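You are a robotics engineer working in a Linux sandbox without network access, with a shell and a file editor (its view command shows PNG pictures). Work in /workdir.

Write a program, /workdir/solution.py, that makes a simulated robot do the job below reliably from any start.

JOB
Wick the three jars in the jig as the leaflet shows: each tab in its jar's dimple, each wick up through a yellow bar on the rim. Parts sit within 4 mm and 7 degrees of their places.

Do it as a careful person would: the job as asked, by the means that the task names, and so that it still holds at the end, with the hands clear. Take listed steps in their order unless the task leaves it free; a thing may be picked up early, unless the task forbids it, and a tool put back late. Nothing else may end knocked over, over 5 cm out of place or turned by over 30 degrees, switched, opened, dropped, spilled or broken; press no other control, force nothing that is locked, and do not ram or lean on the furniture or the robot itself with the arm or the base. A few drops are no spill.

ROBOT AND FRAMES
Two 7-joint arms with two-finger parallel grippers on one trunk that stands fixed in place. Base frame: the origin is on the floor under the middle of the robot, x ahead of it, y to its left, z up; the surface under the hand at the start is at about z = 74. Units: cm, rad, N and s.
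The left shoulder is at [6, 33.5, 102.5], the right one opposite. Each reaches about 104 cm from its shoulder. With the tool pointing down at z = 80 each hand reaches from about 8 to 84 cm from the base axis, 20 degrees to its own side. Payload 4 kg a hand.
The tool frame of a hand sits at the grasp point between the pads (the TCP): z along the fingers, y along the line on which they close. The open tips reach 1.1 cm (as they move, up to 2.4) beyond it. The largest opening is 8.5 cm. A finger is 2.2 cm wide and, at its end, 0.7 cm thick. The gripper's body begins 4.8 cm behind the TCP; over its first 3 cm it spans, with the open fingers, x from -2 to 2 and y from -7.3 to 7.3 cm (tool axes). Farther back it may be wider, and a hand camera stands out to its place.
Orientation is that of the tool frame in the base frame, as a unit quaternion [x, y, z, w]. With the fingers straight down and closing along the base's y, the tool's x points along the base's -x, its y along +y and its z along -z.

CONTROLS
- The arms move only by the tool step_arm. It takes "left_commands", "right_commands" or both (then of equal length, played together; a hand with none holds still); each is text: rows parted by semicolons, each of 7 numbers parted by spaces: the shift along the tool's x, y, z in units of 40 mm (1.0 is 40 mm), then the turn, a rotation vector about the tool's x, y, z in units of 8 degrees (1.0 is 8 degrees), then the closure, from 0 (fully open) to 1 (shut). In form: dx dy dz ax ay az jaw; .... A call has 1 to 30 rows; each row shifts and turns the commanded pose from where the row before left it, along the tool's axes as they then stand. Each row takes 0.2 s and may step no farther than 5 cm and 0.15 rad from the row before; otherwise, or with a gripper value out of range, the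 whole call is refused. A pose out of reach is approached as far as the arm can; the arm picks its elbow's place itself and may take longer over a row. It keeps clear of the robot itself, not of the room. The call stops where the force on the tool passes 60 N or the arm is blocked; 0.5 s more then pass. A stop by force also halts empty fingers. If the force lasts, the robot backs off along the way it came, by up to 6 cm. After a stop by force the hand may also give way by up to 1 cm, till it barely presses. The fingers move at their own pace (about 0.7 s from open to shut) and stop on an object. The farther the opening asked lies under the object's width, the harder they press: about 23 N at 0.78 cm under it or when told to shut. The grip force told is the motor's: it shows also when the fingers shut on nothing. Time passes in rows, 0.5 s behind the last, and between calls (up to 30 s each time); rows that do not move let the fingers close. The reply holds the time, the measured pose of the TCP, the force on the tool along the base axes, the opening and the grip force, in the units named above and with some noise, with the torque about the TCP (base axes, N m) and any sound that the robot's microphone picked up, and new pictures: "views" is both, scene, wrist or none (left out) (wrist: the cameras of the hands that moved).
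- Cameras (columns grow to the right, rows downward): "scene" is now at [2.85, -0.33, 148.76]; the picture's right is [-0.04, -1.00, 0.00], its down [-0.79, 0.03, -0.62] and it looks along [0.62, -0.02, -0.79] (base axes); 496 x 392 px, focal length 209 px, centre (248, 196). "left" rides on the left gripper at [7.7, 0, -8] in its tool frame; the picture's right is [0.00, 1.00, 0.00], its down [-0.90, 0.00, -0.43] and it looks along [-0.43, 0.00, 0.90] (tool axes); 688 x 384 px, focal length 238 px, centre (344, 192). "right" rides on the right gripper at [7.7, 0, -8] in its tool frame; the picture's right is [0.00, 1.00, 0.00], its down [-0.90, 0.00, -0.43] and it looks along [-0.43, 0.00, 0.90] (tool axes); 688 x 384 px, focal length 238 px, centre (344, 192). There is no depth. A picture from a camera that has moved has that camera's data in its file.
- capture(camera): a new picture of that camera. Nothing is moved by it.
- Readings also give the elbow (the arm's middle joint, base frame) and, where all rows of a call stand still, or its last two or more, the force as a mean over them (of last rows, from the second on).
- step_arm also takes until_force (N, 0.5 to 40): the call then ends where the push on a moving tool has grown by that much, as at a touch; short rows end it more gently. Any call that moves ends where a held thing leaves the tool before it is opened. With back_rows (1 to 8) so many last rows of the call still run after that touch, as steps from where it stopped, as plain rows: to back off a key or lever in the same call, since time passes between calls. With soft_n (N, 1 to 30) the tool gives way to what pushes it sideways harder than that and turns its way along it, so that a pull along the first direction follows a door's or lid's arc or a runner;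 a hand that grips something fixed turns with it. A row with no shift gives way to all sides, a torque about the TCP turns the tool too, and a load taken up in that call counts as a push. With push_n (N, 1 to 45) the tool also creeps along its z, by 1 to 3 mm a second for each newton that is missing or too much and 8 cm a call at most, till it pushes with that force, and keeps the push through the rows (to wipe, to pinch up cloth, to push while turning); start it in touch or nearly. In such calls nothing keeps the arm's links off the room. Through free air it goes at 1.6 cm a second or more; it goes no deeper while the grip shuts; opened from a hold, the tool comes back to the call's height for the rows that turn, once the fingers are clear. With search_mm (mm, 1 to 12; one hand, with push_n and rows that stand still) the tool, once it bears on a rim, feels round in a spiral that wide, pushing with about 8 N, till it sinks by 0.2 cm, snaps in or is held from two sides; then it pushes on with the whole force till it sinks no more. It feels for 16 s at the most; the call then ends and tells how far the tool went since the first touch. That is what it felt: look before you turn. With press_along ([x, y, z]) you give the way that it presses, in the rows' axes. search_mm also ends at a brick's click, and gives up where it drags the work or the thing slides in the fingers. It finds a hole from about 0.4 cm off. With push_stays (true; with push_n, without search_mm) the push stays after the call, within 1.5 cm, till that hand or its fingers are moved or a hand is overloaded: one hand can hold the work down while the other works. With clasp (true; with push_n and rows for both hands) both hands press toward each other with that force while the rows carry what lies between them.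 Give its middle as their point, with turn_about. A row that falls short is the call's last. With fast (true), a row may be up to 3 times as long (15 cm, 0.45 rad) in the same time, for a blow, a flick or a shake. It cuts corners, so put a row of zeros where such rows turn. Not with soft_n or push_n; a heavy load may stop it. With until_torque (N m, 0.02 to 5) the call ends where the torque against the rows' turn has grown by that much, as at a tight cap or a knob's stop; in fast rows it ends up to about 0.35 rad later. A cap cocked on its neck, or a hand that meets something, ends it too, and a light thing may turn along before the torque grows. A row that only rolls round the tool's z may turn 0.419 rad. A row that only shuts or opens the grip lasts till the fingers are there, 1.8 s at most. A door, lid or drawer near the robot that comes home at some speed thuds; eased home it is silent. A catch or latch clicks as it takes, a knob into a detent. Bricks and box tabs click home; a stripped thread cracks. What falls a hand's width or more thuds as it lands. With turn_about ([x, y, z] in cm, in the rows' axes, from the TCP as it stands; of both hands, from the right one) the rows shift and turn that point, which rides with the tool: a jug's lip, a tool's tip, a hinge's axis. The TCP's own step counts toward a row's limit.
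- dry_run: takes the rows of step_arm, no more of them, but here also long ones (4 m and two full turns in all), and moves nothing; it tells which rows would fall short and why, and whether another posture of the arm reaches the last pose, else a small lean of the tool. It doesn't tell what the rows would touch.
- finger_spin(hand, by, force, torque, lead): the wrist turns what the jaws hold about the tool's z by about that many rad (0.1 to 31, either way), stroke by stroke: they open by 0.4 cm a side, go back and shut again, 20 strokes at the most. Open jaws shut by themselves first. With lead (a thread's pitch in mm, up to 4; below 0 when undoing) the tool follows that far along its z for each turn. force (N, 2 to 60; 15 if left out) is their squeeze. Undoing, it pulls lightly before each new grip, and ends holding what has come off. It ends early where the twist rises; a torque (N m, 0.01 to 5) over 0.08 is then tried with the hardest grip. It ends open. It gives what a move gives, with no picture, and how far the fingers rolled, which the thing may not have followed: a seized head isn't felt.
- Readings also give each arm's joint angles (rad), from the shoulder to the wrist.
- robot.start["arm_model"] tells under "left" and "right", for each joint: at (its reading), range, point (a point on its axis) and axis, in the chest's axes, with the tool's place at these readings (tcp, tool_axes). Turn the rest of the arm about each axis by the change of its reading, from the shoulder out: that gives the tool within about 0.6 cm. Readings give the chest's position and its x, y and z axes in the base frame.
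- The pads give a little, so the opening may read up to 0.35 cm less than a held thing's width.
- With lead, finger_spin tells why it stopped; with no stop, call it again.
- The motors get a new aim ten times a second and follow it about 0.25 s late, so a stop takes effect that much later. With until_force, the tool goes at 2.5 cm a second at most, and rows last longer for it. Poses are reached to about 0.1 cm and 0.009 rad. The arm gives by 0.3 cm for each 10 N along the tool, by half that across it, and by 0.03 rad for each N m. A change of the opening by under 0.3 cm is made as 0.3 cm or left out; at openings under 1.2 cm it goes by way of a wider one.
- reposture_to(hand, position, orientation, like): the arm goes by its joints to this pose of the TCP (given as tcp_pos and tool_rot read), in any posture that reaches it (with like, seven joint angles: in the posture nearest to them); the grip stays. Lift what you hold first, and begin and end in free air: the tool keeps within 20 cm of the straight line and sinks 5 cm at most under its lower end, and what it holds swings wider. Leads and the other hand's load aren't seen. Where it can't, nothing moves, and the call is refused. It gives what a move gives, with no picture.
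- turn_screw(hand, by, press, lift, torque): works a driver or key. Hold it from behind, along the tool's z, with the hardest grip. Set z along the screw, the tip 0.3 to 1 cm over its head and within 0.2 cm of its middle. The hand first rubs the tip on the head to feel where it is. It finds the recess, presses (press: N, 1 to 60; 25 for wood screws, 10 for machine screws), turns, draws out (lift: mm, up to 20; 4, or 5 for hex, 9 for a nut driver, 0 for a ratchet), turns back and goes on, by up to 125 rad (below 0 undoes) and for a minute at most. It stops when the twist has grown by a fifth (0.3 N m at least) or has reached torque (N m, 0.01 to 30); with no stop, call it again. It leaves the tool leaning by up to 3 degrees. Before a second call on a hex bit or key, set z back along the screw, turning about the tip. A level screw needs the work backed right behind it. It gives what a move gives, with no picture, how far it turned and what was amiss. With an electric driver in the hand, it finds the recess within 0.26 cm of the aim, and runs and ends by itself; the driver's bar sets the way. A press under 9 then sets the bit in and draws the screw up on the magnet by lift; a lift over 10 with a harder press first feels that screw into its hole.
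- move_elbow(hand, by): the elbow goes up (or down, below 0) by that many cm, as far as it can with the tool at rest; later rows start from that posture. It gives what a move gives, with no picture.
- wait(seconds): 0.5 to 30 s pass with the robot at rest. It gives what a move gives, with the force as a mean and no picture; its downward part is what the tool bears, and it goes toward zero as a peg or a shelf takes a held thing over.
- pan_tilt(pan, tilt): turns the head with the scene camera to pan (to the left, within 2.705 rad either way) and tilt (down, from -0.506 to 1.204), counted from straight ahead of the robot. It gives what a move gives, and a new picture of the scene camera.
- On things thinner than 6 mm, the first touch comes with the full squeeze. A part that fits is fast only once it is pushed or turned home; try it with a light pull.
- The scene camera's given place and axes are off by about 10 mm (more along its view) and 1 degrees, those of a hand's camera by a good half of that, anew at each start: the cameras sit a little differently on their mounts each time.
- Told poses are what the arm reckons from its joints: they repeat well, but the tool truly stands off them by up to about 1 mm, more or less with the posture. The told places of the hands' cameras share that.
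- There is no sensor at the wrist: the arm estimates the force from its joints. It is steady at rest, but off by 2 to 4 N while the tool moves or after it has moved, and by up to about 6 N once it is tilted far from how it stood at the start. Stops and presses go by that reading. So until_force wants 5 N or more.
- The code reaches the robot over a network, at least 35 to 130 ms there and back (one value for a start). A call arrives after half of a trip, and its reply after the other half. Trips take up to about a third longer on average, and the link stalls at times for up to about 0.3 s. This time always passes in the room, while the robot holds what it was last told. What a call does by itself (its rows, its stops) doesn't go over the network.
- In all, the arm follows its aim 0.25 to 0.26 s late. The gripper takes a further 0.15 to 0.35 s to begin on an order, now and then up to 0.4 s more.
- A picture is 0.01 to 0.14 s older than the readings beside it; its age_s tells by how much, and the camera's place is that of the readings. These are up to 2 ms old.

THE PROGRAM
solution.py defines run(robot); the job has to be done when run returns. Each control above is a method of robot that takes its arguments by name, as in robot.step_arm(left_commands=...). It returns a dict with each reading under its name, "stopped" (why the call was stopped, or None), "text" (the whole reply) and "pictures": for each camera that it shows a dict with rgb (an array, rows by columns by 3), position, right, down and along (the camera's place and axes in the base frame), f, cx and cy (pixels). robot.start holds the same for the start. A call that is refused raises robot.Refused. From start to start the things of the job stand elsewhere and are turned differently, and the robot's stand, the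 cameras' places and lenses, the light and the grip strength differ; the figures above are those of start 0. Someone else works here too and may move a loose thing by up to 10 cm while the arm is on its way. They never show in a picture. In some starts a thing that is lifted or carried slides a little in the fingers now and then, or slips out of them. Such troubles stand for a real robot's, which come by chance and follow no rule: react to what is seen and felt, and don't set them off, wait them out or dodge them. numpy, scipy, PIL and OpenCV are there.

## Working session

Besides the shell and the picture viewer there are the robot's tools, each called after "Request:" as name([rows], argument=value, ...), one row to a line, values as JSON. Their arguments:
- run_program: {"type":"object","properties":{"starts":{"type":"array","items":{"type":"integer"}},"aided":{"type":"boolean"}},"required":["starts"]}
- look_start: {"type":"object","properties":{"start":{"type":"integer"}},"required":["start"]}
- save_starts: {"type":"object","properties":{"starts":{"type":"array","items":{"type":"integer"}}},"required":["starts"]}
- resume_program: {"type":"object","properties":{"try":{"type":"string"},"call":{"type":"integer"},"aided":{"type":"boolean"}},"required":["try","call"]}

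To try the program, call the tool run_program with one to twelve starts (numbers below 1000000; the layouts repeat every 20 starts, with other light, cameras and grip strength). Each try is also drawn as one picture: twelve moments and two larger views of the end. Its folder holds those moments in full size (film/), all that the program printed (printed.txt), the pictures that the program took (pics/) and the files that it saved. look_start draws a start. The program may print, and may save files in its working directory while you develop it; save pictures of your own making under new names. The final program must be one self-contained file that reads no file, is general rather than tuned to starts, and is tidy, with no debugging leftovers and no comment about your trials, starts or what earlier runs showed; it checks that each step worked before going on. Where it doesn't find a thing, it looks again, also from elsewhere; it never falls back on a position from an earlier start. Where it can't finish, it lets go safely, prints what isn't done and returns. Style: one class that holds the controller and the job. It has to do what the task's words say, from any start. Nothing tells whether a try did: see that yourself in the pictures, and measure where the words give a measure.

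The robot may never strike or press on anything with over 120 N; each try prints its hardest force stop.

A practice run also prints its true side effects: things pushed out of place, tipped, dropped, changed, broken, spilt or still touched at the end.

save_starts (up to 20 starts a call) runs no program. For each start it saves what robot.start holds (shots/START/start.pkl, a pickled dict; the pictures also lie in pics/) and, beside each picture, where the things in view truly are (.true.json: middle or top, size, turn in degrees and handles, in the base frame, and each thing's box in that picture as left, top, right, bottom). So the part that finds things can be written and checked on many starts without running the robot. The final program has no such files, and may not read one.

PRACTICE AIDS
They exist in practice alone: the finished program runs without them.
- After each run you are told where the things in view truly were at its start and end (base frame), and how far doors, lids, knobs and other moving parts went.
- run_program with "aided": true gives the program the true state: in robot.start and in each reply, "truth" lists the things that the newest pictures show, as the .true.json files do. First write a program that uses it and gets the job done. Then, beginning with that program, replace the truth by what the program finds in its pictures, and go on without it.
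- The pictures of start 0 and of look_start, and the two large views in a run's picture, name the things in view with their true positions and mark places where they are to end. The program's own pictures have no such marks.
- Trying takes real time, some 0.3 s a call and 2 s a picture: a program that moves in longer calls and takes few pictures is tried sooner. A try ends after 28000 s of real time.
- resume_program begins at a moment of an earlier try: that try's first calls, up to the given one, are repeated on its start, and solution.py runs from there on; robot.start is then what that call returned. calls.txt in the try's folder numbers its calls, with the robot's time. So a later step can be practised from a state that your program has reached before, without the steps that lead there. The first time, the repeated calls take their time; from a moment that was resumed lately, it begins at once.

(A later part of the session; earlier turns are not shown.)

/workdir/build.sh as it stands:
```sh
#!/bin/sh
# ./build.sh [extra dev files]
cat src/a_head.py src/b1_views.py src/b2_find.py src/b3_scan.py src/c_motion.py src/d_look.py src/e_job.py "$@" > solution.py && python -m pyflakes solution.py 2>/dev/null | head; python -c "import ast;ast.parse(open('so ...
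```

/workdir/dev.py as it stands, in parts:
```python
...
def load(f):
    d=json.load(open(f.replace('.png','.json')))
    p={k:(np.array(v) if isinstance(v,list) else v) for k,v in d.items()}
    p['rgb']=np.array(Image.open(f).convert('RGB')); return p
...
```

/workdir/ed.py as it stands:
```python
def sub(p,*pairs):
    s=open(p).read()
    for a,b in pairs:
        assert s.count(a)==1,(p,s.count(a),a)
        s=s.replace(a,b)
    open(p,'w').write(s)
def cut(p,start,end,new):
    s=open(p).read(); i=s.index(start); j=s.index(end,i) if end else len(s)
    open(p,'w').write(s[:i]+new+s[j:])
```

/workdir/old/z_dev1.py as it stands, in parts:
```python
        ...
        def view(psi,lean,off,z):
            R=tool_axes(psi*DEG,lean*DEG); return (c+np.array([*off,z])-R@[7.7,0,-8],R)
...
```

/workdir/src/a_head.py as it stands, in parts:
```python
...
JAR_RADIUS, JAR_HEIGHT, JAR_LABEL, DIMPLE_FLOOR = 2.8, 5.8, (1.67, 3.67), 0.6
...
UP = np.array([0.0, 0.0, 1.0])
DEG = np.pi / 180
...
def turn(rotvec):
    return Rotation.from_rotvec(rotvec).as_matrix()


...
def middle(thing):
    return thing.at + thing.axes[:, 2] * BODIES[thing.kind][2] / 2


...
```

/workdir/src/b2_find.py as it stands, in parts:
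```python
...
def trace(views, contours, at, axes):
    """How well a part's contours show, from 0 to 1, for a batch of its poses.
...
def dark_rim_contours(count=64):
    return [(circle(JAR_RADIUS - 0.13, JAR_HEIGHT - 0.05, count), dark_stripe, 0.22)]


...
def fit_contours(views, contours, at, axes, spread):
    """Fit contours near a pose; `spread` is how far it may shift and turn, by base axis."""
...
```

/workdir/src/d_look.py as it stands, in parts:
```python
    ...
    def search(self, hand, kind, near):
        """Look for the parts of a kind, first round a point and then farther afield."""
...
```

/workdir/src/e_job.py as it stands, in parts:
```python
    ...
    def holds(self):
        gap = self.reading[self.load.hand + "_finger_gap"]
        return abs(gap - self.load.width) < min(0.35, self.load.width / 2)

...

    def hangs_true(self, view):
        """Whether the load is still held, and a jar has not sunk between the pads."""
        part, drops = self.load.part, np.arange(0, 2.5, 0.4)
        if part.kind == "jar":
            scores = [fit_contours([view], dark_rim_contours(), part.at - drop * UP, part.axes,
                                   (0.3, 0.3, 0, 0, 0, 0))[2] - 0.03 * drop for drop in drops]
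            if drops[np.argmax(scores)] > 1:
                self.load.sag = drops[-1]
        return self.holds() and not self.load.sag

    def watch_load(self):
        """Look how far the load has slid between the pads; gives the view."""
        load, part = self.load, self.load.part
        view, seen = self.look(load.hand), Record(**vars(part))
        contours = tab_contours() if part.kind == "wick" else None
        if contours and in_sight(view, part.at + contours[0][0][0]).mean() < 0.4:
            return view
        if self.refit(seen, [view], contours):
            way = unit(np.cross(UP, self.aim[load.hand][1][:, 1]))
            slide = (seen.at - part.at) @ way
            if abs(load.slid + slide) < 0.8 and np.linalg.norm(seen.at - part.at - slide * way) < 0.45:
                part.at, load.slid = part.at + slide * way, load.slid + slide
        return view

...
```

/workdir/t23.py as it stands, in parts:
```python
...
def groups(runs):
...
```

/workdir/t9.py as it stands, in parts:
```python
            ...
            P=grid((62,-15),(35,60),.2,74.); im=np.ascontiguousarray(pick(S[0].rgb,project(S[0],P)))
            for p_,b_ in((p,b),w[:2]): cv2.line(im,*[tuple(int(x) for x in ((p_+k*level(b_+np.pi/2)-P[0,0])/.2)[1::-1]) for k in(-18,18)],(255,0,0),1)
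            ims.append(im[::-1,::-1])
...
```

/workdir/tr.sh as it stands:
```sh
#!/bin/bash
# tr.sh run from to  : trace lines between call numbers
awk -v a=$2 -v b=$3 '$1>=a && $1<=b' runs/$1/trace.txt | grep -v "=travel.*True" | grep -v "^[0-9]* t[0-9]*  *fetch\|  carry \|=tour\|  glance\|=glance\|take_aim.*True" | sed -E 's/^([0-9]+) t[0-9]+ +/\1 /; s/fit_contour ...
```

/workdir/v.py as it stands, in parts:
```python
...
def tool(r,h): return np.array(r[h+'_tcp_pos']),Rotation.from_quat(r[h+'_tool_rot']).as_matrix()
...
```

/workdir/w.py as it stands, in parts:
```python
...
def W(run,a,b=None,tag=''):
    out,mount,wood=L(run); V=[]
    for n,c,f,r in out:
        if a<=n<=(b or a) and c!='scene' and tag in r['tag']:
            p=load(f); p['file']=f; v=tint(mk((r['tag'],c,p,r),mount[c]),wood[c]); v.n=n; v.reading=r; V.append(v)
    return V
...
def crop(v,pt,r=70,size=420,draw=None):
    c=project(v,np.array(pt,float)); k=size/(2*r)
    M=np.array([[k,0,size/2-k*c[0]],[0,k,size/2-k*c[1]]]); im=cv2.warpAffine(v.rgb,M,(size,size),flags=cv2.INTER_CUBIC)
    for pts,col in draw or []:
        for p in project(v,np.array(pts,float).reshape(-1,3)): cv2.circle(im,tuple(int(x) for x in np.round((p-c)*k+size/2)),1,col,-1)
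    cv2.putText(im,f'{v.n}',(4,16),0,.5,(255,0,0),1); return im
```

View /workdir/runs/024_start130/film.png

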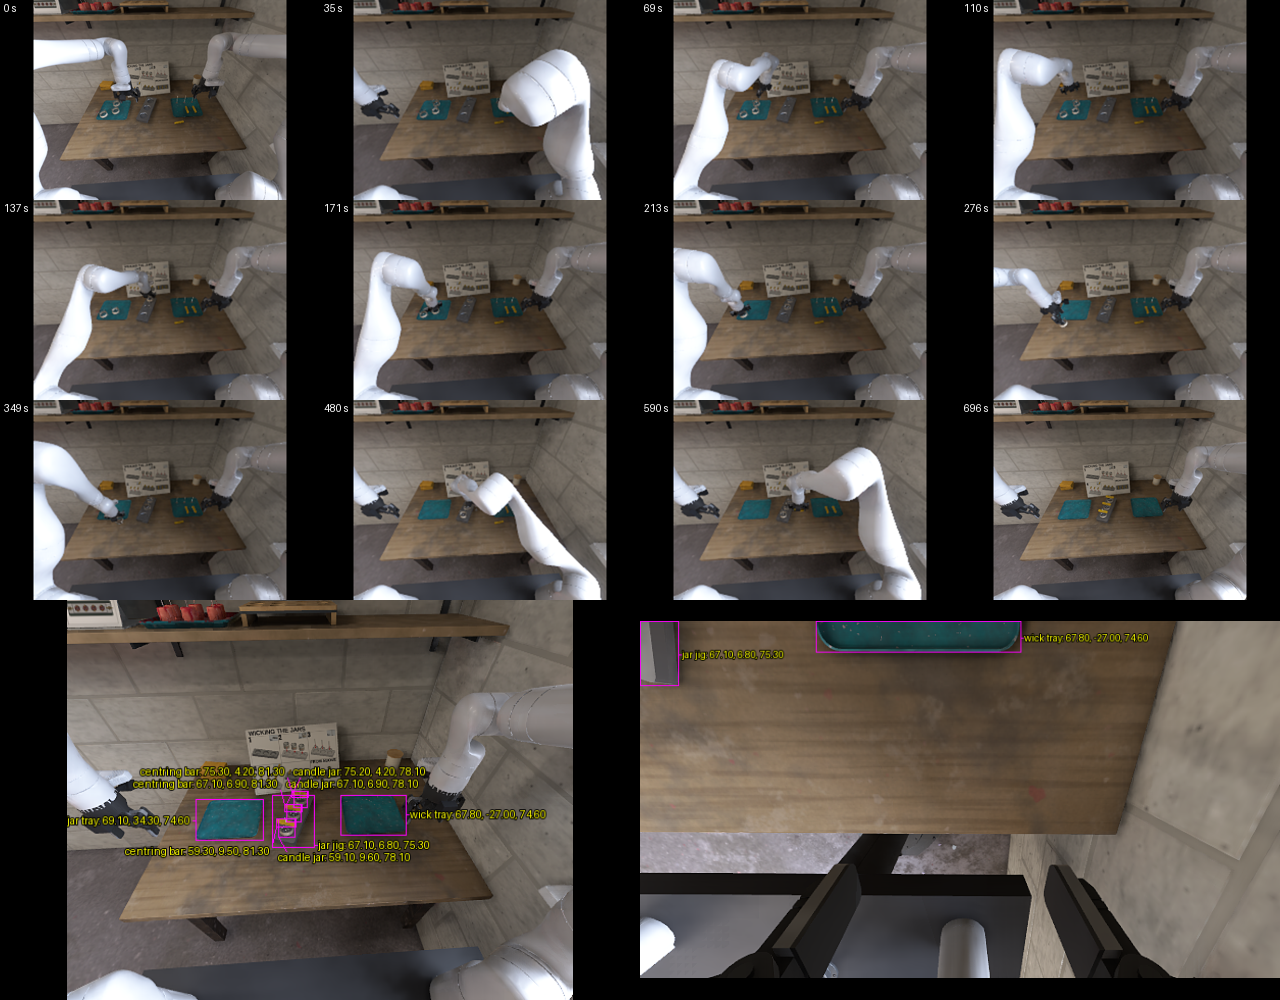

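```bash
cd /workdir && python - <<'E'
import pickle,numpy as np
log=pickle.load(open('runs/024_start130/log2.pkl','rb'))[0]
for r in log:
    if 180<=r['n']<=194:
        p=np.array(r['left_tcp_pos'])
        T=[t for t in r['truth'] if t['name']=='candle jar']; t=min(T,key=lambda t:np.linalg.norm(t['centre']-p))
        tr=[t for t in r['truth'] if t['name']=='jar tray']
        print(r['n'],r['tag'],np.round(p,1),t['centre'],t['tilt'],tr and (tr[0]['centre'],tr[0]['yaw']),np.round(r['left_ft_force'],1))
E
sed -n 365,389p runs/024_start130/trace.txt | cut -c1-120; grep -n "left the tool" -B6 -A30 runs/024_start131/trace.txt | grep -v "travel\|fit_" | cut -c1-200
```

```text
180 carry/fetch [53.4 39.9 78.9] [53.4, 39.8, 76.9] 0 ([68.4, 34.9, 74.6], -93.0) [-0.3  0.7  1.3]
184 tackle/carry [53.3 39.8 81.1] [53.2, 39.7, 79.2] 0 ([68.4, 34.9, 74.6], -93.0) [ 0.8  0.8 -1.6]
186 tackle/carry [54.  36.  81.1] [53.9, 36.0, 79.2] 0 ([68.4, 34.9, 74.6], -93.0) [-0.1 -1.1 -1.2]
188 tackle/carry [54.8 32.2 81.2] [54.4, 32.0, 77.5] 17 ([68.4, 34.9, 74.6], -93.0) [0.1 0.5 2. ]
190 tackle/carry [55.4 28.4 81.3] [55.0, 28.2, 77.6] 19 ([68.8, 34.6, 74.6], -92.0) [-1.4  1.8  4.7]
192 tackle/carry [56.1 24.7 81.3] [55.7, 24.6, 77.6] 19 ([69.1, 34.3, 74.6], -90.0) [-2.1  2.3  2.2]
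186 t346    =fit_contours ([54.02 36.05 76.30] <t0.0y-6.1> 0.82)
186 t346    =fit_contours ([53.84 35.96 75.90] <t0.0y-6.1> 0.58)
186 t346    =fit_contours ([53.91 36.04 75.50] <t0.0y-6.1> 0.29)
186 t346    =fit_contours ([53.90 35.96 75.10] <t0.0y-6.1> 0.26)
186 t346    =fit_contours ([53.82 35.98 74.70] <t0.0y-6.1> 0.23)
186 t346    =fit_contours ([53.85 35.74 74.30] <t0.0y-6.1> 0.22)
186 t346    =fit_contours ([53.72 35.93 73.90] <t0.0y-6.1> 0.20)
186 t346   =hangs_true R True
188 t348    =fit_contours ([55.34 32.35 76.30] <t0.0y-12.2> 0.48)
188 t348    =fit_contours ([55.04 32.33 75.90] <t0.0y-12.2> 0.38)
188 t348    =fit_contours ([54.82 32.20 75.50] <t0.0y-12.2> 0.39)
188 t348    =fit_contours ([54.58 32.12 75.10] <t0.0y-12.2> 0.40)
188 t348    =fit_contours ([54.31 32.03 74.70] <t0.0y-12.2> 0.45)
188 t348    =fit_contours ([54.86 32.17 74.30] <t0.0y-12.2> 0.03)
188 t348    =fit_contours ([55.10 32.33 73.90] <t0.0y-12.2> 0.09)
188 t348   =hangs_true R True
190 t350    =fit_contours ([55.90 28.51 76.30] <t0.0y-18.3> 0.42)
190 t350    =fit_contours ([55.65 28.46 75.90] <t0.0y-18.3> 0.37)
190 t350    =fit_contours ([55.38 28.49 75.50] <t0.0y-18.3> 0.38)
190 t350    =fit_contours ([55.14 28.33 75.10] <t0.0y-18.3> 0.43)
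190 t350    =fit_contours ([55.86 28.45 74.70] <t0.0y-18.3> 0.14)
190 t350    =fit_contours ([55.83 28.40 74.30] <t0.0y-18.3> 0.13)
190 t350    =fit_contours ([55.78 28.43 73.90] <t0.0y-18.3> 0.10)
190 t350   =hangs_true R True
192 t352    =fit_contours ([56.66 24.85 76.30] <t0.0y-24.4> 0.37)
398-162 t272   fetch right wick[68.17 -14.91 74.40]t0y0 plan(w0.3 A-30 l25 B19 l25 to[71.71 14.50 75.80] c0.0/1.1)
403-171 t286   =fetch True
404:172 t286   !STOP step_arm stopped in row 4 (right hand): the held thing left the tool; the commanded pose 
405-172 t288   put_down
406-175 t292   search right wick [68.16 -14.91 80.64]
407-175 t292    tour right [68.16 -14.91 74.00]
413-187 t320    =tour #5
414-187 t320    scan wick #5 [68.16 -14.91 74.00]
415-187 t320     =find_upright ([68.22 -28.90 74.40] <t0.0y0.0> 0.78) ([68.22 -21.91 74.40] <t0.0y0.0> 0.78) ([68.29 -14.90 74.40] <t0.0y0.0> 0.77) ([80.93 -12.01 74.00] <t0.0y0.0> 0.31) ([55.98 -15.2
416-187 t320     =note wick wick[68.22 -21.91 74.40]t0y0
417-187 t320     =note wick wick[68.29 -14.90 74.40]t0y0
418-187 t320     =note wick wick[68.22 -28.90 74.40]t0y0
419-187 t320  =carry False
420-187 t320 =tackle False
421-187 t320 inspect right
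422-187 t320  tour right [63.82 11.88 74.00] #3
426-194 t334  =tour #3
429-194 t334  =jar_is_seated slot1 True
431-194 t334  =jar_is_seated slot0 True
433-194 t334  =jar_is_seated slot-1 True
434-194 t334 =inspect True
```

```bash
cd /workdir && cat > t50.py <<'E'
import re,glob,pickle,numpy as np,sys
rows=[]
for run in sorted(sum((glob.glob(f'runs/{a}_*') for a in sys.argv[1:]),[])):
    log={r['n']:r for r in pickle.load(open(run+'/log2.pkl','rb'))[0]}
    L=open(run+'/trace.txt').read().split('\n'); best=0
    for i,l in enumerate(L):
        if '=fetch' in l: best=0; z0=None
        if '=hangs_true' in l and all('=fit_contours' in x for x in L[i-7:i]):
            f=[re.search(r'\(\[(\S+) (\S+) (\S+)\] <t(\S+)y\S+> (\S+)\)',x).groups() for x in L[i-7:i]]
            f=np.array(f,float)
            if abs(f[0,2]-f[-1,2]-2.4)>.05: continue
            n=int(l.split()[0]); r=log.get(n)
            if not r: continue
            T=[t for t in r['truth'] if t['name']=='candle jar']
            if not T: continue
            t=min(T,key=lambda t:np.linalg.norm(np.array(t['centre'])-f[0,:3]-[0,0,2.9]))
            s=f[:3,4].max(); 
            rows.append((run[5:],n,r['tag'],s,f[3:,4].max(),best,f[0,2]+2.9-t['centre'][2],t['tilt'],'True' in l))
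            best=max(best,s)
ok=[r for r in rows if r[6]<.8 and r[7]<8]; bad=[r for r in rows if r not in ok]
print(len(ok),np.percentile([r[3] for r in ok],[0,1,5,25,50]))
for r in sorted(ok,key=lambda r:r[3])[:14]: print('ok ',*r[:3],*np.round(r[3:8],2),r[8])
print('ratio',np.round(sorted(r[3]/r[5] for r in ok if r[5])[:14],2))
for r in bad: print('bad',*r[:3],*np.round(r[3:8],2),r[8])
E
python t50.py 018 019 020 021 023 024
```

```text
927 [0.32   0.3626 0.44   0.595  0.68  ]
ok  024_start124 50 tackle/carry 0.32 0.16 0.0 0.0 0.0 True
ok  020_start107 180 tackle/carry 0.34 0.28 0.47 0.0 0.0 True
ok  024_start124 112 tackle/carry 0.34 0.14 0.5 0.0 0.0 True
ok  024_start124 157 tackle/carry 0.34 0.13 0.48 0.0 0.0 True
ok  020_start107 61 tackle/carry 0.35 0.16 0.49 0.0 0.0 True
ok  024_start124 59 tackle/carry 0.35 0.26 0.44 0.1 1.0 True
ok  024_start124 110 tackle/carry 0.35 0.17 0.5 0.0 0.0 True
ok  024_start124 159 tackle/carry 0.35 0.11 0.48 0.0 0.0 True
ok  020_start101 66 tackle/carry 0.36 0.14 0.56 0.0 0.0 True
ok  024_start124 108 tackle/carry 0.36 0.2 0.5 0.0 0.0 True
ok  020_start107 102 tackle/carry 0.37 0.12 0.53 0.0 0.0 True
ok  020_start107 173 tackle/carry 0.37 0.16 0.0 0.0 0.0 True
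ok  021_start109 145 tackle/carry 0.37 0.18 0.58 0.0 0.0 True
ok  020_start107 175 tackle/carry 0.38 0.16 0.37 0.0 0.0 True
ratio [0.64 0.64 0.68 0.69 0.7  0.7  0.71 0.71 0.71 0.71 0.72 0.72 0.73 0.73]
bad 018_start12 58 tackle/carry 0.26 0.69 0.83 2.3 0.0 False
bad 023_start123 75 tackle/carry 0.22 0.53 0.0 1.9 0.0 False
bad 024_start124 61 tackle/carry 0.07 0.24 0.44 1.0 0.0 False
bad 024_start130 136 tackle/carry 0.38 0.7 0.81 1.9 0.0 False
bad 024_start130 188 tackle/carry 0.48 0.45 0.83 1.7 17.0 True
bad 024_start130 190 tackle/carry 0.42 0.43 0.83 1.6 19.0 True
bad 024_start130 192 tackle/carry 0.39 0.46 0.83 1.6 19.0 False
```

```bash
cd /workdir && cat w.py && cat > t51.py <<'E'
import sys,re,time
sys.argv=['x','018','019','020','021','023','024']
src=open('t50.py').read().split("ok=[r for")[0].replace("t['tilt'],'True' in l))","t['tilt'],'True' in l,f,run))")
exec(src)
from w import *
ok=[r for r in rows if r[6]<.8 and r[7]<8]; bad=[r for r in rows if not(r[6]<.8 and r[7]<8)]
rng=np.random.default_rng(0)
sel=bad+sorted(ok,key=lambda r:r[3]-r[4])[:45]+[ok[i] for i in rng.choice(len(ok),25)]
for r in sel:
    v=W(r[0],r[1],r[1])[0]; f=r[9]
    at=f[np.argmax(f[:3,4]),:3].copy(); at[2]=f[0,2]
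    if r in bad[:0] or r[6]>=.8: at[:2]=v.tool[0][:2]
    y=v.tool[1][:,1]; out=[]
    for drop in (1.2,1.6,2.0):
        for a in (-20,-10,10,20):
            ax=turn(a*DEG*y); top=at+(JAR_HEIGHT-drop)*UP
            out.append((fit_contours([v],dark_rim_contours(),top-ax[:,2]*JAR_HEIGHT,ax,(0.3,0.3,0,0,0,0))[2],drop,a))
    b=max(out)
    print(r[0],r[1],'BAD' if r[6]>=.8 else 'ok ',f'top {r[3]:.2f} deep {r[4]:.2f} tilted {b[0]:.2f}',b[1:],f'diff {b[0]-r[3]:.2f}')
E
time python t51.py 2>&1 | sort -k12 -t' ' | awk '{print $NF, $0}' | sort -rn | cut -d' ' -f2- | head -24
```

```text
from v import *
_c={}
def L(run):
    if run not in _c:
        log,mount,wood=pickle.load(open(f'runs/{run}/log2.pkl','rb')); files={c:pics(run,c) for c in('left','right','scene')}; out=[]
        for r in log:
            for c in r['pics']:
                if files[c]: out.append((r['n'],c,files[c].pop(0),r))
        _c[run]=out,mount,wood
    return _c[run]
def W(run,a,b=None,tag=''):
    out,mount,wood=L(run); V=[]
    for n,c,f,r in out:
        if a<=n<=(b or a) and c!='scene' and tag in r['tag']:
            p=load(f); p['file']=f; v=tint(mk((r['tag'],c,p,r),mount[c]),wood[c]); v.n=n; v.reading=r; V.append(v)
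    return V
def tr(v,name): return [(np.round(t['centre'],2).tolist(),t.get('turn')) for t in v.truth if name in t['name']]
def crop(v,pt,r=70,size=420,draw=None):
    c=project(v,np.array(pt,float)); k=size/(2*r)
    M=np.array([[k,0,size/2-k*c[0]],[0,k,size/2-k*c[1]]]); im=cv2.warpAffine(v.rgb,M,(size,size),flags=cv2.INTER_CUBIC)
    for pts,col in draw or []:
        for p in project(v,np.array(pts,float).reshape(-1,3)): cv2.circle(im,tuple(int(x) for x in np.round((p-c)*k+size/2)),1,col,-1)
    cv2.putText(im,f'{v.n}',(4,16),0,.5,(255,0,0),1); return im
018_start12 58 BAD top 0.26 deep 0.69 tilted 0.62 (1.6, 10) diff 0.36
023_start123 75 BAD top 0.22 deep 0.53 tilted 0.46 (2.0, -10) diff 0.24
024_start130 136 BAD top 0.38 deep 0.70 tilted 0.59 (1.2, 10) diff 0.21
024_start124 61 BAD top 0.07 deep 0.24 tilted 0.28 (1.2, 20) diff 0.21
024_start130 192 BAD top 0.39 deep 0.46 tilted 0.43 (1.2, -10) diff 0.04
024_start130 190 BAD top 0.42 deep 0.43 tilted 0.43 (1.6, -10) diff 0.01
024_start130 188 BAD top 0.48 deep 0.45 tilted 0.46 (1.2, 10) diff -0.02
019_start117 107 ok  top 0.71 deep 0.49 tilted 0.65 (1.2, -10) diff -0.06
021_start109 52 ok  top 0.44 deep 0.24 tilted 0.37 (1.2, -10) diff -0.07
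020_start107 180 ok  top 0.34 deep 0.28 tilted 0.27 (1.2, -10) diff -0.07
019_start117 103 ok  top 0.71 deep 0.49 tilted 0.64 (1.2, -20) diff -0.07
021_start109 50 ok  top 0.46 deep 0.25 tilted 0.38 (1.2, -10) diff -0.08
021_start109 177 ok  top 0.41 deep 0.23 tilted 0.33 (1.2, -20) diff -0.08
024_start124 110 ok  top 0.35 deep 0.17 tilted 0.25 (1.2, -20) diff -0.10
021_start109 93 ok  top 0.45 deep 0.26 tilted 0.35 (1.2, -20) diff -0.10
021_start109 181 ok  top 0.46 deep 0.39 tilted 0.36 (1.2, -10) diff -0.10
021_start109 145 ok  top 0.37 deep 0.18 tilted 0.27 (1.2, -20) diff -0.10
020_start107 100 ok  top 0.39 deep 0.30 tilted 0.29 (1.2, -10) diff -0.10
024_start124 59 ok  top 0.35 deep 0.26 tilted 0.24 (1.2, -20) diff -0.11
024_start124 112 ok  top 0.34 deep 0.14 tilted 0.23 (1.2, -20) diff -0.11
020_start107 173 ok  top 0.37 deep 0.16 tilted 0.26 (1.2, -20) diff -0.11
020_start101 66 ok  top 0.36 deep 0.14 tilted 0.25 (1.6, -10) diff -0.11
024_start124 157 ok  top 0.34 deep 0.13 tilted 0.22 (1.2, -20) diff -0.12
023_start123 124 ok  top 0.43 deep 0.24 tilted 0.31 (1.2, -20) diff -0.12
real	0m5.107s
user	0m5.061s
sys	0m0.128s
```

```bash
cd /workdir && python - <<'E'
from w import *
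ims=[]
for n in (186,188,190,192):
    v=W('024_start130',n,n)[0]; p=v.tool[0]
    t=min([t for t in v.truth if t['name']=='candle jar'],key=lambda t:np.linalg.norm(t['centre']-p)); print(n,t,np.round(v.tool[1],2).tolist())
    ims.append(crop(v,p-[0,0,1],110,400))
cv2.imwrite('m.png',np.hstack(ims)[...,::-1])
E
```

```text
186 {'name': 'candle jar', 'centre': [53.9, 36.0, 79.2], 'size': [5.6, 5.6, 5.8], 'yaw': -20.0, 'tilt': 0, 'foot_top_z': [76.3, 82.1]} [[0.83, 0.4, 0.39], [0.37, -0.92, 0.17], [0.42, -0.0, -0.91]]
188 {'name': 'candle jar', 'centre': [54.4, 32.0, 77.5], 'size': [5.6, 5.6, 5.8], 'yaw': -44.0, 'tilt': 17, 'foot_top_z': [73.6, 81.5]} [[0.86, 0.31, 0.4], [0.28, -0.95, 0.13], [0.42, 0.0, -0.91]]
190 {'name': 'candle jar', 'centre': [55.0, 28.2, 77.6], 'size': [5.6, 5.6, 5.8], 'yaw': -51.0, 'tilt': 19, 'foot_top_z': [73.6, 81.6]} [[0.89, 0.2, 0.41], [0.18, -0.98, 0.09], [0.42, -0.0, -0.91]]
192 {'name': 'candle jar', 'centre': [55.7, 24.6, 77.6], 'size': [5.6, 5.6, 5.8], 'yaw': -57.0, 'tilt': 19, 'foot_top_z': [73.6, 81.6]} [[0.9, 0.1, 0.42], [0.09, -0.99, 0.04], [0.42, -0.0, -0.91]]
```

View /workdir/m.png

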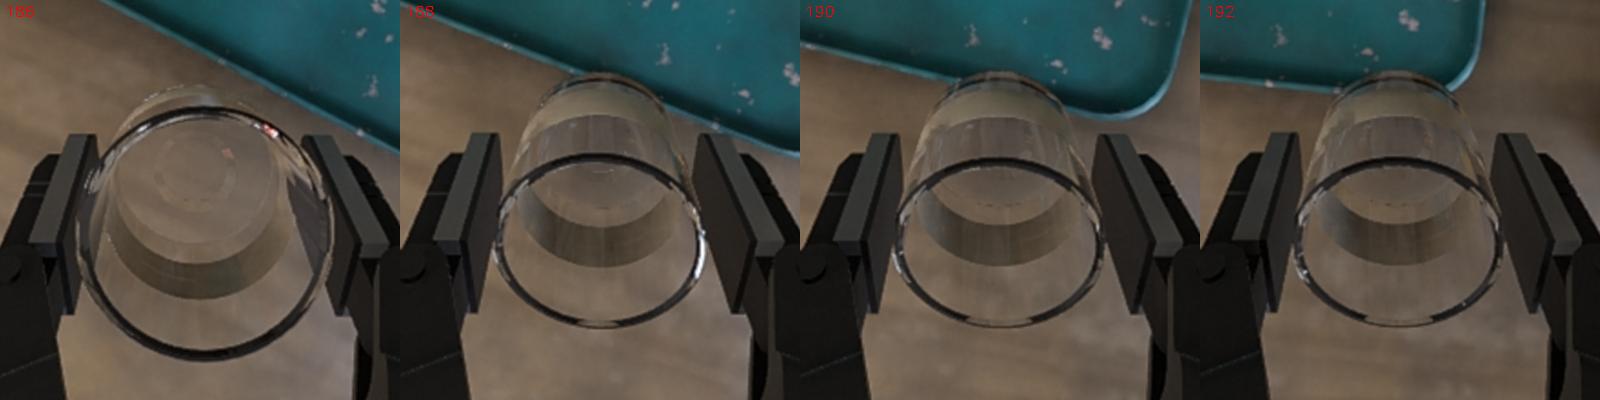

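```bash
cd /workdir && python - <<'E'
s=open('t51.py').read()
s=s.replace("sel=bad+sorted(ok,key=lambda r:r[3]-r[4])[:45]+[ok[i] for i in rng.choice(len(ok),25)]","sel=bad+ok")
s=s.replace("for drop in (1.2,1.6,2.0):","for drop in (1.8,):").replace("(-20,-10,10,20)","(-18,18)")
s=s.replace("top=at+(JAR_HEIGHT-drop)*UP","top=at+(JAR_HEIGHT/2-drop)*UP").replace("top-ax[:,2]*JAR_HEIGHT,ax,(0.3,0.3,0,0,0,0)","top-ax[:,2]*JAR_HEIGHT/2,ax,(0.5,0.5,0,0.1,0.1,0)")
open('t51.py','w').write(s)
E
time python t51.py 2>&1 | awk '{print $NF, $0}' | sort -rn | cut -d' ' -f2- | head -16
```

```text
024_start130 192 BAD top 0.39 deep 0.46 tilted 0.73 (1.8, 18) diff 0.34
024_start130 190 BAD top 0.42 deep 0.43 tilted 0.76 (1.8, 18) diff 0.34
024_start130 188 BAD top 0.48 deep 0.45 tilted 0.73 (1.8, 18) diff 0.25
024_start124 61 BAD top 0.07 deep 0.24 tilted 0.27 (1.8, 18) diff 0.20
018_start12 58 BAD top 0.26 deep 0.69 tilted 0.44 (1.8, 18) diff 0.18
023_start123 75 BAD top 0.22 deep 0.53 tilted 0.38 (1.8, 18) diff 0.16
024_start130 136 BAD top 0.38 deep 0.70 tilted 0.42 (1.8, -18) diff 0.04
021_start109 177 ok  top 0.41 deep 0.23 tilted 0.36 (1.8, 18) diff -0.05
020_start107 180 ok  top 0.34 deep 0.28 tilted 0.29 (1.8, 18) diff -0.05
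020_start107 175 ok  top 0.38 deep 0.16 tilted 0.33 (1.8, 18) diff -0.05
020_start101 146 ok  top 0.39 deep 0.10 tilted 0.34 (1.8, 18) diff -0.05
023_start120 121 ok  top 0.50 deep 0.21 tilted 0.44 (1.8, 18) diff -0.06
021_start109 93 ok  top 0.45 deep 0.26 tilted 0.39 (1.8, 18) diff -0.06
021_start109 181 ok  top 0.46 deep 0.39 tilted 0.40 (1.8, 18) diff -0.06
021_start109 145 ok  top 0.37 deep 0.18 tilted 0.31 (1.8, 18) diff -0.06
020_start107 182 ok  top 0.39 deep 0.15 tilted 0.33 (1.8, 18) diff -0.06
real	0m34.069s
user	0m32.202s
sys	0m0.867s
```

```bash
cd /workdir && python - <<'E'
from ed import *
cut('src/e_job.py','    def hangs_true(self, view):','    def watch_load(self):','''    def hangs_true(self, view):
        """Whether the load is still held, and a jar has not sunk between the pads, upright or aslant."""
        def score(drop, lean):
            axes = turn(lean * DEG * view.tool[1][:, 1]) @ part.axes
            at = middle(part) - drop * UP - axes[:, 2] * JAR_HEIGHT / 2
            spread = (0.5, 0.5, 0, 0.1, 0.1, 0) if lean else (0.3, 0.3, 0, 0, 0, 0)
            return fit_contours([view], dark_rim_contours(), at, axes, spread)[2] - 0.03 * drop

        part = self.load.part
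        if part.kind == "jar":
            high = max(score(drop, 0) for drop in (0.0, 0.4, 0.8))
            sunk = max(score(*way) for way in ((1.2, 0), (1.6, 0), (2.0, 0), (2.4, 0), (1.8, -18), (1.8, 18)))
            if sunk > high:
                self.load.sag = 2.4
        return self.holds() and not self.load.sag

''')
E
./build.sh src/z_log.py
```

```text
1798 solution.py
```

Request:
run_program(starts=[130,132,133,134,135,136,137,138,139], aided=true)

```text
start 130: the program ran to its end; ended at 490 s after 326 calls; force stops 0; side effects: none; picture: runs/025_start130/film.png
truly, at the start (base frame, cm): jar jig middle [67.1, 6.8, 75.3], turned -19.0 degrees; candle jar middle [65.0, 32.9, 77.3], turned 27.0 degrees; tabbed wick middle [73.3, -20.0, 78.7], turned -90.0 degrees; centring bar middle [51.7, -18.3, 74.7], turned 99.0 degrees; candle jar middle [61.9, 41.9, 77.3], turned -10.0 degrees; tabbed wick middle [73.3, -27.0, 78.7], turned -90.0 degrees; centring bar middle [63.8, -27.0, 75.1], turned 3.0 degrees; candle jar middle [73.4, 34.1, 77.3], turned -93.0 degrees; tabbed wick middle [73.3, -34.0, 78.7], turned -90.0 degrees; centring bar middle [63.8, -33.5, 75.1], turned 7.0 degrees; wick tray middle [67.8, -27.0, 74.6], turned -90.0 degrees; jar tray middle [68.4, 34.9, 74.6], turned -93.0 degrees
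truly, at the end (base frame, cm): jar jig middle [67.1, 6.8, 75.3], turned -19.0 degrees; candle jar middle [67.1, 6.9, 78.1], turned -21.0 degrees; centring bar middle [59.0, 9.7, 81.3], turned 71.0 degrees; candle jar middle [59.1, 9.6, 78.1], turned -59.0 degrees; centring bar middle [67.1, 7.0, 81.3], turned 71.0 degrees; candle jar middle [75.2, 4.2, 78.1], turned -142.0 degrees; centring bar middle [75.1, 4.3, 81.3], turned 72.0 degrees; wick tray middle [67.8, -27.0, 74.6], turned -90.0 degrees; jar tray middle [68.4, 34.9, 74.6], turned -93.0 degrees

start 132: the program ran to its end; ended at 658 s after 423 calls; force stops 0; side effects: none; picture: runs/025_start132/film.png
truly, at the start (base frame, cm): jar jig middle [56.7, -6.0, 75.3], turned -32.0 degrees; candle jar middle [55.9, 28.0, 77.3], turned 149.0 degrees; tabbed wick middle [68.3, -25.0, 78.7], turned -90.0 degrees; centring bar middle [58.8, -25.5, 75.1], turned -5.0 degrees; candle jar middle [60.4, 36.2, 77.3], turned -96.0 degrees; tabbed wick middle [68.3, -32.0, 78.7], turned -90.0 degrees; centring bar middle [48.7, -31.5, 74.7], turned 65.0 degrees; candle jar middle [68.2, 29.3, 77.3], turned -96.0 degrees; tabbed wick middle [68.3, -39.0, 78.7], turned -90.0 degrees; centring bar middle [55.9, -33.0, 75.1], turned 93.0 degrees; wick tray middle [62.8, -32.0, 74.6], turned -90.0 degrees; jar tray middle [63.2, 30.3, 74.6], turned -96.0 degrees
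truly, at the end (base frame, cm): jar jig middle [56.7, -6.0, 75.3], turned -32.0 degrees; candle jar middle [64.0, -10.5, 78.1], turned 88.0 degrees; centring bar middle [49.5, -1.4, 81.3], turned 58.0 degrees; candle jar middle [49.5, -1.4, 78.1], turned -153.0 degrees; tabbed wick middle [49.5, -1.5, 80.1], turned -62.0 degrees; centring bar middle [56.8, -5.9, 81.3], turned 58.0 degrees; candle jar middle [56.8, -6.0, 78.1], turned 159.0 degrees; tabbed wick middle [56.9, -5.9, 80.1], turned -62.0 degrees; centring bar middle [64.0, -10.5, 81.3], turned 58.0 degrees; wick tray middle [62.8, -32.0, 74.6], turned -90.0 degrees; jar tray middle [63.2, 30.3, 74.6], turned -96.0 degrees
197 t296 =lower_into False
197 t296 put_down
274 t421 righting wick[49.82 -15.38 75.11]t96y-32 plan(w0.3 A148 l-41 B148 l55 to[45 -16 74]

start 133: the program ran to its end; ended at 586 s after 369 calls; force stops 0; side effects: none; picture: runs/025_start133/film.png
truly, at the start (base frame, cm): jar jig middle [64.3, 0.6, 75.3], turned -164.0 degrees; candle jar middle [56.7, 33.0, 77.3], turned 119.0 degrees; tabbed wick middle [68.3, -15.0, 78.7], turned -90.0 degrees; centring bar middle [45.6, -15.5, 74.7], turned -54.0 degrees; candle jar middle [60.0, 48.4, 77.3], turned 159.0 degrees; tabbed wick middle [68.3, -22.0, 78.7], turned -90.0 degrees; centring bar middle [56.2, -20.0, 75.1], turned 3.0 degrees; candle jar middle [69.6, 38.2, 77.3], turned -93.0 degrees; tabbed wick middle [68.3, -29.0, 78.7], turned -90.0 degrees; centring bar middle [58.5, -26.8, 75.1], turned 168.0 degrees; wick tray middle [62.8, -22.0, 74.6], turned -90.0 degrees; jar tray middle [64.6, 39.0, 74.6], turned -93.0 degrees; wicking leaflet middle [89.8, 8.0, 87.3], turned -90.0 degrees
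truly, at the end (base frame, cm): jar jig middle [64.3, 0.6, 75.3], turned -164.0 degrees; candle jar middle [56.2, -1.7, 78.1], turned 75.0 degrees; tabbed wick middle [72.4, 3.0, 80.1], turned -74.0 degrees; centring bar middle [56.4, -1.8, 81.3], turned -74.0 degrees; candle jar middle [72.5, 3.1, 78.1], turned 86.0 degrees; tabbed wick middle [64.5, 0.6, 80.1], turned -74.0 degrees; centring bar middle [64.5, 0.6, 81.3], turned -74.0 degrees; candle jar middle [64.4, 0.6, 78.1], turned -136.0 degrees; tabbed wick middle [56.3, -1.7, 80.1], turned -44.0 degrees; centring bar middle [72.3, 3.0, 81.3], turned -74.0 degrees; wick tray middle [62.8, -22.0, 74.6], turned -90.0 degrees; jar tray middle [64.6, 39.0, 74.6], turned -93.0 degrees
130 t220 =fetch False

start 134: the program ran to its end; ended at 619 s after 370 calls; force stops 0; side effects: none; picture: runs/025_start134/film.png
truly, at the start (base frame, cm): jar jig middle [54.0, -1.1, 75.3], turned 25.0 degrees; candle jar middle [57.3, 26.6, 77.3], turned -175.0 degrees; tabbed wick middle [68.3, -25.0, 78.7], turned -90.0 degrees; centring bar middle [59.8, -27.5, 75.1], turned -161.0 degrees; candle jar middle [60.2, 35.8, 77.3], turned -81.0 degrees; tabbed wick middle [68.3, -32.0, 78.7], turned -90.0 degrees; centring bar middle [45.8, -29.9, 74.7], turned 73.0 degrees; candle jar middle [70.4, 29.3, 77.3], turned -95.0 degrees; tabbed wick middle [68.3, -39.0, 78.7], turned -90.0 degrees; centring bar middle [58.8, -38.5, 75.1], turned 7.0 degrees; wick tray middle [62.8, -32.0, 74.6], turned -90.0 degrees; jar tray middle [65.4, 30.2, 74.6], turned -95.0 degrees; wicking leaflet middle [90.0, -7.5, 87.3], turned -98.0 degrees
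truly, at the end (base frame, cm): jar jig middle [54.0, -1.1, 75.3], turned 25.0 degrees; candle jar middle [46.3, -4.6, 78.1], turned 149.0 degrees; tabbed wick middle [61.6, 2.3, 80.1], turned -82.0 degrees; centring bar middle [61.5, 2.2, 81.3], turned -65.0 degrees; candle jar middle [61.7, 2.4, 78.1], turned -117.0 degrees; tabbed wick middle [54.0, -1.2, 80.1], turned -39.0 degrees; centring bar middle [54.1, -1.1, 81.3], turned 115.0 degrees; candle jar middle [54.0, -1.2, 78.1], turned -131.0 degrees; tabbed wick middle [46.3, -4.7, 80.1], turned -35.0 degrees; centring bar middle [46.3, -4.7, 81.3], turned 115.0 degrees; wick tray middle [62.8, -32.0, 74.6], turned -90.0 degrees; jar tray middle [65.4, 30.2, 74.6], turned -95.0 degrees
208 t348 STOP step_arm stopped in row 5 (hand): the held thing left the tool; the

start 135: the program ran to its end; ended at 508 s after 341 calls; force stops 0; side effects: none; picture: runs/025_start135/film.png
truly, at the start (base frame, cm): jar jig middle [56.5, -4.3, 75.3], turned -13.0 degrees; candle jar middle [44.6, 27.8, 76.9], turned 104.0 degrees; tabbed wick middle [63.2, -20.5, 78.7], turned -92.0 degrees; centring bar middle [53.7, -17.9, 75.1], turned -163.0 degrees; candle jar middle [54.5, 36.9, 77.3], turned -169.0 degrees; tabbed wick middle [63.0, -27.5, 78.7], turned -92.0 degrees; centring bar middle [50.2, -24.9, 75.1], turned -38.0 degrees; candle jar middle [63.5, 29.4, 77.3], turned -87.0 degrees; tabbed wick middle [62.8, -34.5, 78.7], turned -92.0 degrees; centring bar middle [53.3, -33.7, 75.1], turned 5.0 degrees; jar tray middle [58.5, 29.6, 74.6], turned -87.0 degrees; wick tray middle [57.5, -27.4, 74.6], turned -92.0 degrees; wicking leaflet middle [85.0, 3.9, 87.3], turned -92.0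 degrees
truly, at the end (base frame, cm): jar jig middle [56.5, -4.3, 75.3], turned -13.0 degrees; candle jar middle [48.3, -2.4, 78.1], turned 32.0 degrees; tabbed wick middle [56.6, -4.2, 80.1], turned -75.0 degrees; centring bar middle [48.2, -2.4, 81.3], turned -103.0 degrees; candle jar middle [56.5, -4.2, 78.1], turned 118.0 degrees; tabbed wick middle [48.3, -2.4, 80.1], turned -45.0 degrees; centring bar middle [56.6, -4.2, 81.3], turned -102.0 degrees; candle jar middle [64.8, -6.1, 78.1], turned -130.0 degrees; tabbed wick middle [64.9, -6.0, 80.1], turned -45.0 degrees; centring bar middle [64.9, -6.1, 81.3], turned 77.0 degrees; wick tray middle [57.5, -27.4, 74.6], turned -92.0 degrees; jar tray middle [58.5, 29.6, 74.6], turned -87.0 degrees

start 136: the program ran to its end; ended at 531 s after 335 calls; force stops 0; side effects: none; picture: runs/025_start136/film.png
truly, at the start (base frame, cm): jar jig middle [57.0, 2.5, 75.3], turned -63.0 degrees; candle jar middle [41.5, 29.6, 76.9], turned 159.0 degrees; tabbed wick middle [63.3, -20.0, 78.7], turned -90.0 degrees; centring bar middle [54.0, -17.1, 75.1], turned 15.0 degrees; candle jar middle [53.2, 38.0, 77.3], turned 94.0 degrees; tabbed wick middle [63.3, -27.0, 78.7], turned -90.0 degrees; centring bar middle [53.8, -27.0, 75.1], turned 3.0 degrees; candle jar middle [64.3, 32.1, 77.3], turned -87.0 degrees; tabbed wick middle [63.3, -34.0, 78.7], turned -90.0 degrees; centring bar middle [53.8, -33.5, 75.1], turned 7.0 degrees; jar tray middle [59.3, 32.4, 74.6], turned -87.0 degrees; wick tray middle [57.8, -27.0, 74.6], turned -90.0 degrees; wicking leaflet middle [85.5, 3.7, 87.3], turned -88.0 degrees
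truly, at the end (base frame, cm): jar jig middle [57.0, 2.5, 75.3], turned -63.0 degrees; candle jar middle [57.1, 2.5, 78.1], turned -174.0 degrees; centring bar middle [53.3, 10.2, 81.3], turned 27.0 degrees; candle jar middle [53.2, 10.2, 78.1], turned 61.0 degrees; tabbed wick middle [57.0, 2.4, 80.1], turned -65.0 degrees; centring bar middle [57.0, 2.5, 81.3], turned 27.0 degrees; candle jar middle [60.9, -5.0, 78.1], turned -150.0 degrees; centring bar middle [60.9, -5.0, 81.3], turned 27.0 degrees; wick tray middle [57.8, -27.0, 74.6], turned -90.0 degrees; jar tray middle [59.3, 32.4, 74.6], turned -87.0 degrees

start 137: the program ran to its end; ended at 635 s after 388 calls; force stops 0; side effects: none; picture: runs/025_start137/film.png
truly, at the start (base frame, cm): jar jig middle [63.4, 14.3, 75.3], turned 30.0 degrees; candle jar middle [59.6, 39.1, 77.3], turned -90.0 degrees; tabbed wick middle [67.7, -9.1, 78.7], turned -85.0 degrees; centring bar middle [48.0, -10.0, 74.8], turned 92.0 degrees; candle jar middle [60.3, 50.6, 77.3], turned -90.0 degrees; tabbed wick middle [68.2, -16.0, 78.7], turned -85.0 degrees; centring bar middle [58.7, -16.8, 75.1], turned 8.0 degrees; candle jar middle [68.8, 44.6, 77.3], turned -90.0 degrees; tabbed wick middle [68.8, -23.0, 78.7], turned -85.0 degrees; centring bar middle [54.1, -23.4, 75.1], turned 83.0 degrees; wick tray middle [62.7, -16.5, 74.6], turned -85.0 degrees; jar tray middle [63.8, 45.1, 74.6], turned -90.0 degrees
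truly, at the end (base frame, cm): jar jig middle [63.4, 14.3, 75.3], turned 30.0 degrees; candle jar middle [56.0, 10.2, 78.1], turned -120.0 degrees; centring bar middle [56.1, 10.1, 81.3], turned 119.0 degrees; candle jar middle [70.9, 18.5, 78.1], turned -151.0 degrees; tabbed wick middle [63.6, 14.3, 80.1], turned -55.0 degrees; centring bar middle [70.9, 18.5, 81.3], turned 120.0 degrees; candle jar middle [63.5, 14.3, 78.1], turned -120.0 degrees; tabbed wick middle [56.1, 10.1, 80.1], turned -55.0 degrees; centring bar middle [63.6, 14.3, 81.3], turned -61.0 degrees; jar tray middle [63.8, 45.1, 74.6], turned -90.0 degrees; wick tray middle [62.7, -16.5, 74.6], turned -85.0 degrees
41 t112 =fetch False
49 t128 REFUSED reposture_to it found no way there; nothing moved
49 t128 =travel left R False
320 t501 righting bar[48.76 -9.95 74.80]t90y92 plan(w7.4 A-178 l-45 B-150 l45 to[45 -20 74]

start 138: the program ran to its end; ended at 504 s after 335 calls; force stops 0; side effects: none; picture: runs/025_start138/film.png
truly, at the start (base frame, cm): jar jig middle [61.9, 2.4, 75.3], turned 167.0 degrees; candle jar middle [61.4, 26.6, 77.3], turned -27.0 degrees; tabbed wick middle [73.3, -20.0, 78.7], turned -90.0 degrees; centring bar middle [63.8, -20.5, 75.1], turned -5.0 degrees; candle jar middle [67.1, 37.6, 77.3], turned -5.0 degrees; tabbed wick middle [73.3, -27.0, 78.7], turned -90.0 degrees; centring bar middle [63.8, -27.0, 75.1], turned 3.0 degrees; candle jar middle [73.4, 30.2, 77.3], turned -89.0 degrees; tabbed wick middle [73.3, -34.0, 78.7], turned -90.0 degrees; centring bar middle [62.0, -34.4, 75.1], turned 40.0 degrees; wick tray middle [67.8, -27.0, 74.6], turned -90.0 degrees
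truly, at the end (base frame, cm): jar jig middle [61.9, 2.4, 75.3], turned 167.0 degrees; candle jar middle [70.2, 0.4, 78.1], turned -70.0 degrees; centring bar middle [53.6, 4.5, 81.3], turned 76.0 degrees; candle jar middle [53.6, 4.5, 78.1], turned -48.0 degrees; centring bar middle [61.9, 2.5, 81.3], turned 77.0 degrees; candle jar middle [61.9, 2.5, 78.1], turned -133.0 degrees; centring bar middle [70.2, 0.4, 81.3], turned 77.0 degrees; wick tray middle [67.8, -27.0, 74.6], turned -90.0 degrees; jar tray middle [68.4, 30.6, 74.6], turned -89.0 degrees

start 139: the program ran to its end; ended at 590 s after 385 calls; force stops 0; side effects: none; picture: runs/025_start139/film.png
truly, at the start (base frame, cm): jar jig middle [55.6, -9.4, 75.3], turned 0.0 degrees; candle jar middle [58.6, 23.1, 77.3], turned 34.0 degrees; tabbed wick middle [68.3, -25.0, 78.7], turned -90.0 degrees; centring bar middle [59.0, -21.4, 75.1], turned -1.0 degrees; candle jar middle [56.2, 35.9, 77.3], turned 94.0 degrees; tabbed wick middle [68.3, -32.0, 78.7], turned -90.0 degrees; centring bar middle [56.6, -31.6, 75.1], turned -84.0 degrees; candle jar middle [69.5, 30.9, 77.3], turned -79.0 degrees; tabbed wick middle [68.3, -39.0, 78.7], turned -90.0 degrees; centring bar middle [56.3, -39.4, 75.1], turned 15.0 degrees; wick tray middle [62.8, -32.0, 74.6], turned -90.0 degrees; jar tray middle [64.5, 30.5, 74.6], turned -79.0 degrees; wicking leaflet middle [90.2, -2.6, 87.3], turned -93.0 degrees
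truly, at the end (base frame, cm): jar jig middle [55.6, -9.4, 75.3], turned 0.0 degrees; candle jar middle [47.1, -9.5, 78.1], turned -27.0 degrees; tabbed wick middle [55.6, -9.4, 80.1], turned -59.0 degrees; centring bar middle [47.1, -9.5, 81.3], turned 90.0 degrees; candle jar middle [64.2, -9.3, 78.1], turned 34.0 degrees; tabbed wick middle [47.1, -9.5, 80.1], turned -60.0 degrees; centring bar middle [55.7, -9.4, 81.3], turned -90.0 degrees; candle jar middle [55.6, -9.4, 78.1], turned -139.0 degrees; tabbed wick middle [64.1, -9.3, 80.1], turned -60.0 degrees; centring bar middle [64.0, -9.4, 81.3], turned 90.0 degrees; wick tray middle [62.8, -32.0, 74.6], turned -90.0 degrees; jar tray middle [64.5, 30.5, 74.6], turned -79.0 degrees
144 t227 =fetch False
```

```bash
cd /workdir && python ok.py '025_*'; ./tr.sh 025_start132 176 204 150 | grep -v travel; python - <<'E'
import pickle,numpy as np
log=pickle.load(open('runs/025_start132/log2.pkl','rb'))[0]
for r in log:
    if 178<=r['n']<=212:
        p=np.array(r['right_tcp_pos'])
        T=[t for t in r['truth'] if t['name']=='tabbed wick']; t=min(T,key=lambda t:np.linalg.norm(t['centre']-p),default=None)
        print(r['n'],r['tag'],np.round(p,1),t and (t['centre'],t['tilt']),r['right_finger_gap'])
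E
```

```text
025_start130 jar xy0.18 z0.0 t0 | wick xy0.18 z0.0 t1 | bar xy0.27 z0.0 t0 y1 | 
025_start132 jar xy0.10 z0.0 t0 | wick xy0.22 z0.0 t0 | bar xy0.14 z0.0 t0 y0 | 
025_start133 jar xy0.16 z0.0 t0 | wick xy0.20 z0.0 t1 | bar xy0.28 z0.0 t0 y0 | 
025_start134 jar xy0.10 z0.0 t0 | wick xy0.22 z0.0 t2 | bar xy0.36 z0.0 t0 y0 | 
025_start135 jar xy0.11 z0.0 t0 | wick xy0.24 z0.0 t0 | bar xy0.16 z0.0 t0 y1 | 
025_start136 jar xy0.14 z0.0 t0 | wick xy0.18 z0.0 t1 | bar xy0.20 z0.0 t0 y0 | 
025_start137 jar xy0.15 z0.0 t0 | wick xy0.20 z0.0 t1 | bar xy0.20 z0.0 t0 y1 | 
025_start138 jar xy0.19 z0.0 t0 | wick xy0.14 z0.0 t1 | bar xy0.19 z0.0 t0 y1 | 
025_start139 jar xy0.14 z0.0 t0 | wick xy0.10 z0.0 t1 | bar xy0.10 z0.0 t0 y0 | 
179 =fc ([56.67 -6.02 74.00] <t0.0y-32.0> 0.65)
179 =fc ([63.89 -10.59 75.20] <t0.1y-61.9> 0.70)
179 =jar_is_seated slot1 True
179 =fc ([56.61 -6.11 75.20] <t0.2y-32.1> 0.65)
179 =jar_is_seated slot0 True
179 =fc ([49.48 -1.63 75.20] <t0.1y-61.8> 0.71)
179 =jar_is_seated slot-1 True
179 =inspect True
179 tackle wick slot-1
179 =plan_seating right wick[68.28 -25.02 74.40]t0y0 slot-1 plan(w0.3 A-60 l25 B-32 l25 to[49.48 -1.63 75.80] c0.0/0.7)
181 =fc ([68.39 -25.05 74.40] 0.78)
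184 =fc ([68.34 -25.00 74.40] 0.79)
186 =fc ([68.34 -25.04 74.40] 0.80)
188 =fetch True
192 =fc ([60.83 -15.83 82.01] <t0.0y11.2> 0.66)
193 lower_into slot-1
194 =fc ([49.28 -2.78 82.01] <t0.0y28.0> 0.67)
194 =fc ([56.65 -5.97 74.00] <t0.0y-31.9> 0.69)
194 =fc ([49.13 -0.93 75.20] <t0.1y-61.7> 0.72)
194 =hangs_true R True
195 bring [49.13 -0.93 77.20] -> [49.13 -0.93 77.20] 6 True
196 =fc ([48.75 -1.56 77.20] <t0.0y28.0> 0.34)
196 =fc ([56.65 -5.97 74.00] <t0.0y-31.9> 0.74)
196 =fc ([49.45 -1.43 75.20] <t0.1y-61.7> 0.66)
196 =hangs_true R True
197 bring [49.45 -1.43 77.20] -> [49.09 -0.90 77.45]  False
197 =touch_down inf
197 !=lower_into False
197 !put_down
203 search right wick [45.39 -12.57 77.61]
203 tour right [45.39 -12.57 74.00]
179 inspect/tour [49.   4.9 92.4] ([68.3, -25.0, 78.7], 0) 8.51
181 carry/fetch [ 67.7 -24.   91.5] ([68.3, -25.0, 78.7], 0) 8.51
184 carry/fetch [ 67.8 -24.1  86.5] ([68.3, -25.0, 78.7], 0) 3.05
186 carry/fetch [ 67.8 -24.   83.2] ([68.3, -25.0, 78.7], 0) 3.05
192 tackle/carry [ 60.  -14.8  90.8] ([60.7, -15.7, 85.1], 0) 0.28
194 lower_into/take_aim [48.5 -1.1 90.8] ([50.4, -2.7, 85.4], 21) 0.28
196 lower_into/take_aim [48.  -0.2 86.2] ([51.3, -2.4, 81.8], 47) 0.28
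206 search/tour [ 41.8 -12.6  95.5] ([46.1, -13.0, 74.5], 96) 8.51
208 search/tour [51.2 -6.2 91.5] ([46.1, -13.0, 74.5], 96) 8.51
210 search/tour [ 46.  -13.3  94. ] ([46.1, -13.0, 74.5], 96) 8.51
212 search/tour [ 38.1 -12.4  91. ] ([46.1, -13.0, 74.5], 96) 8.51
```

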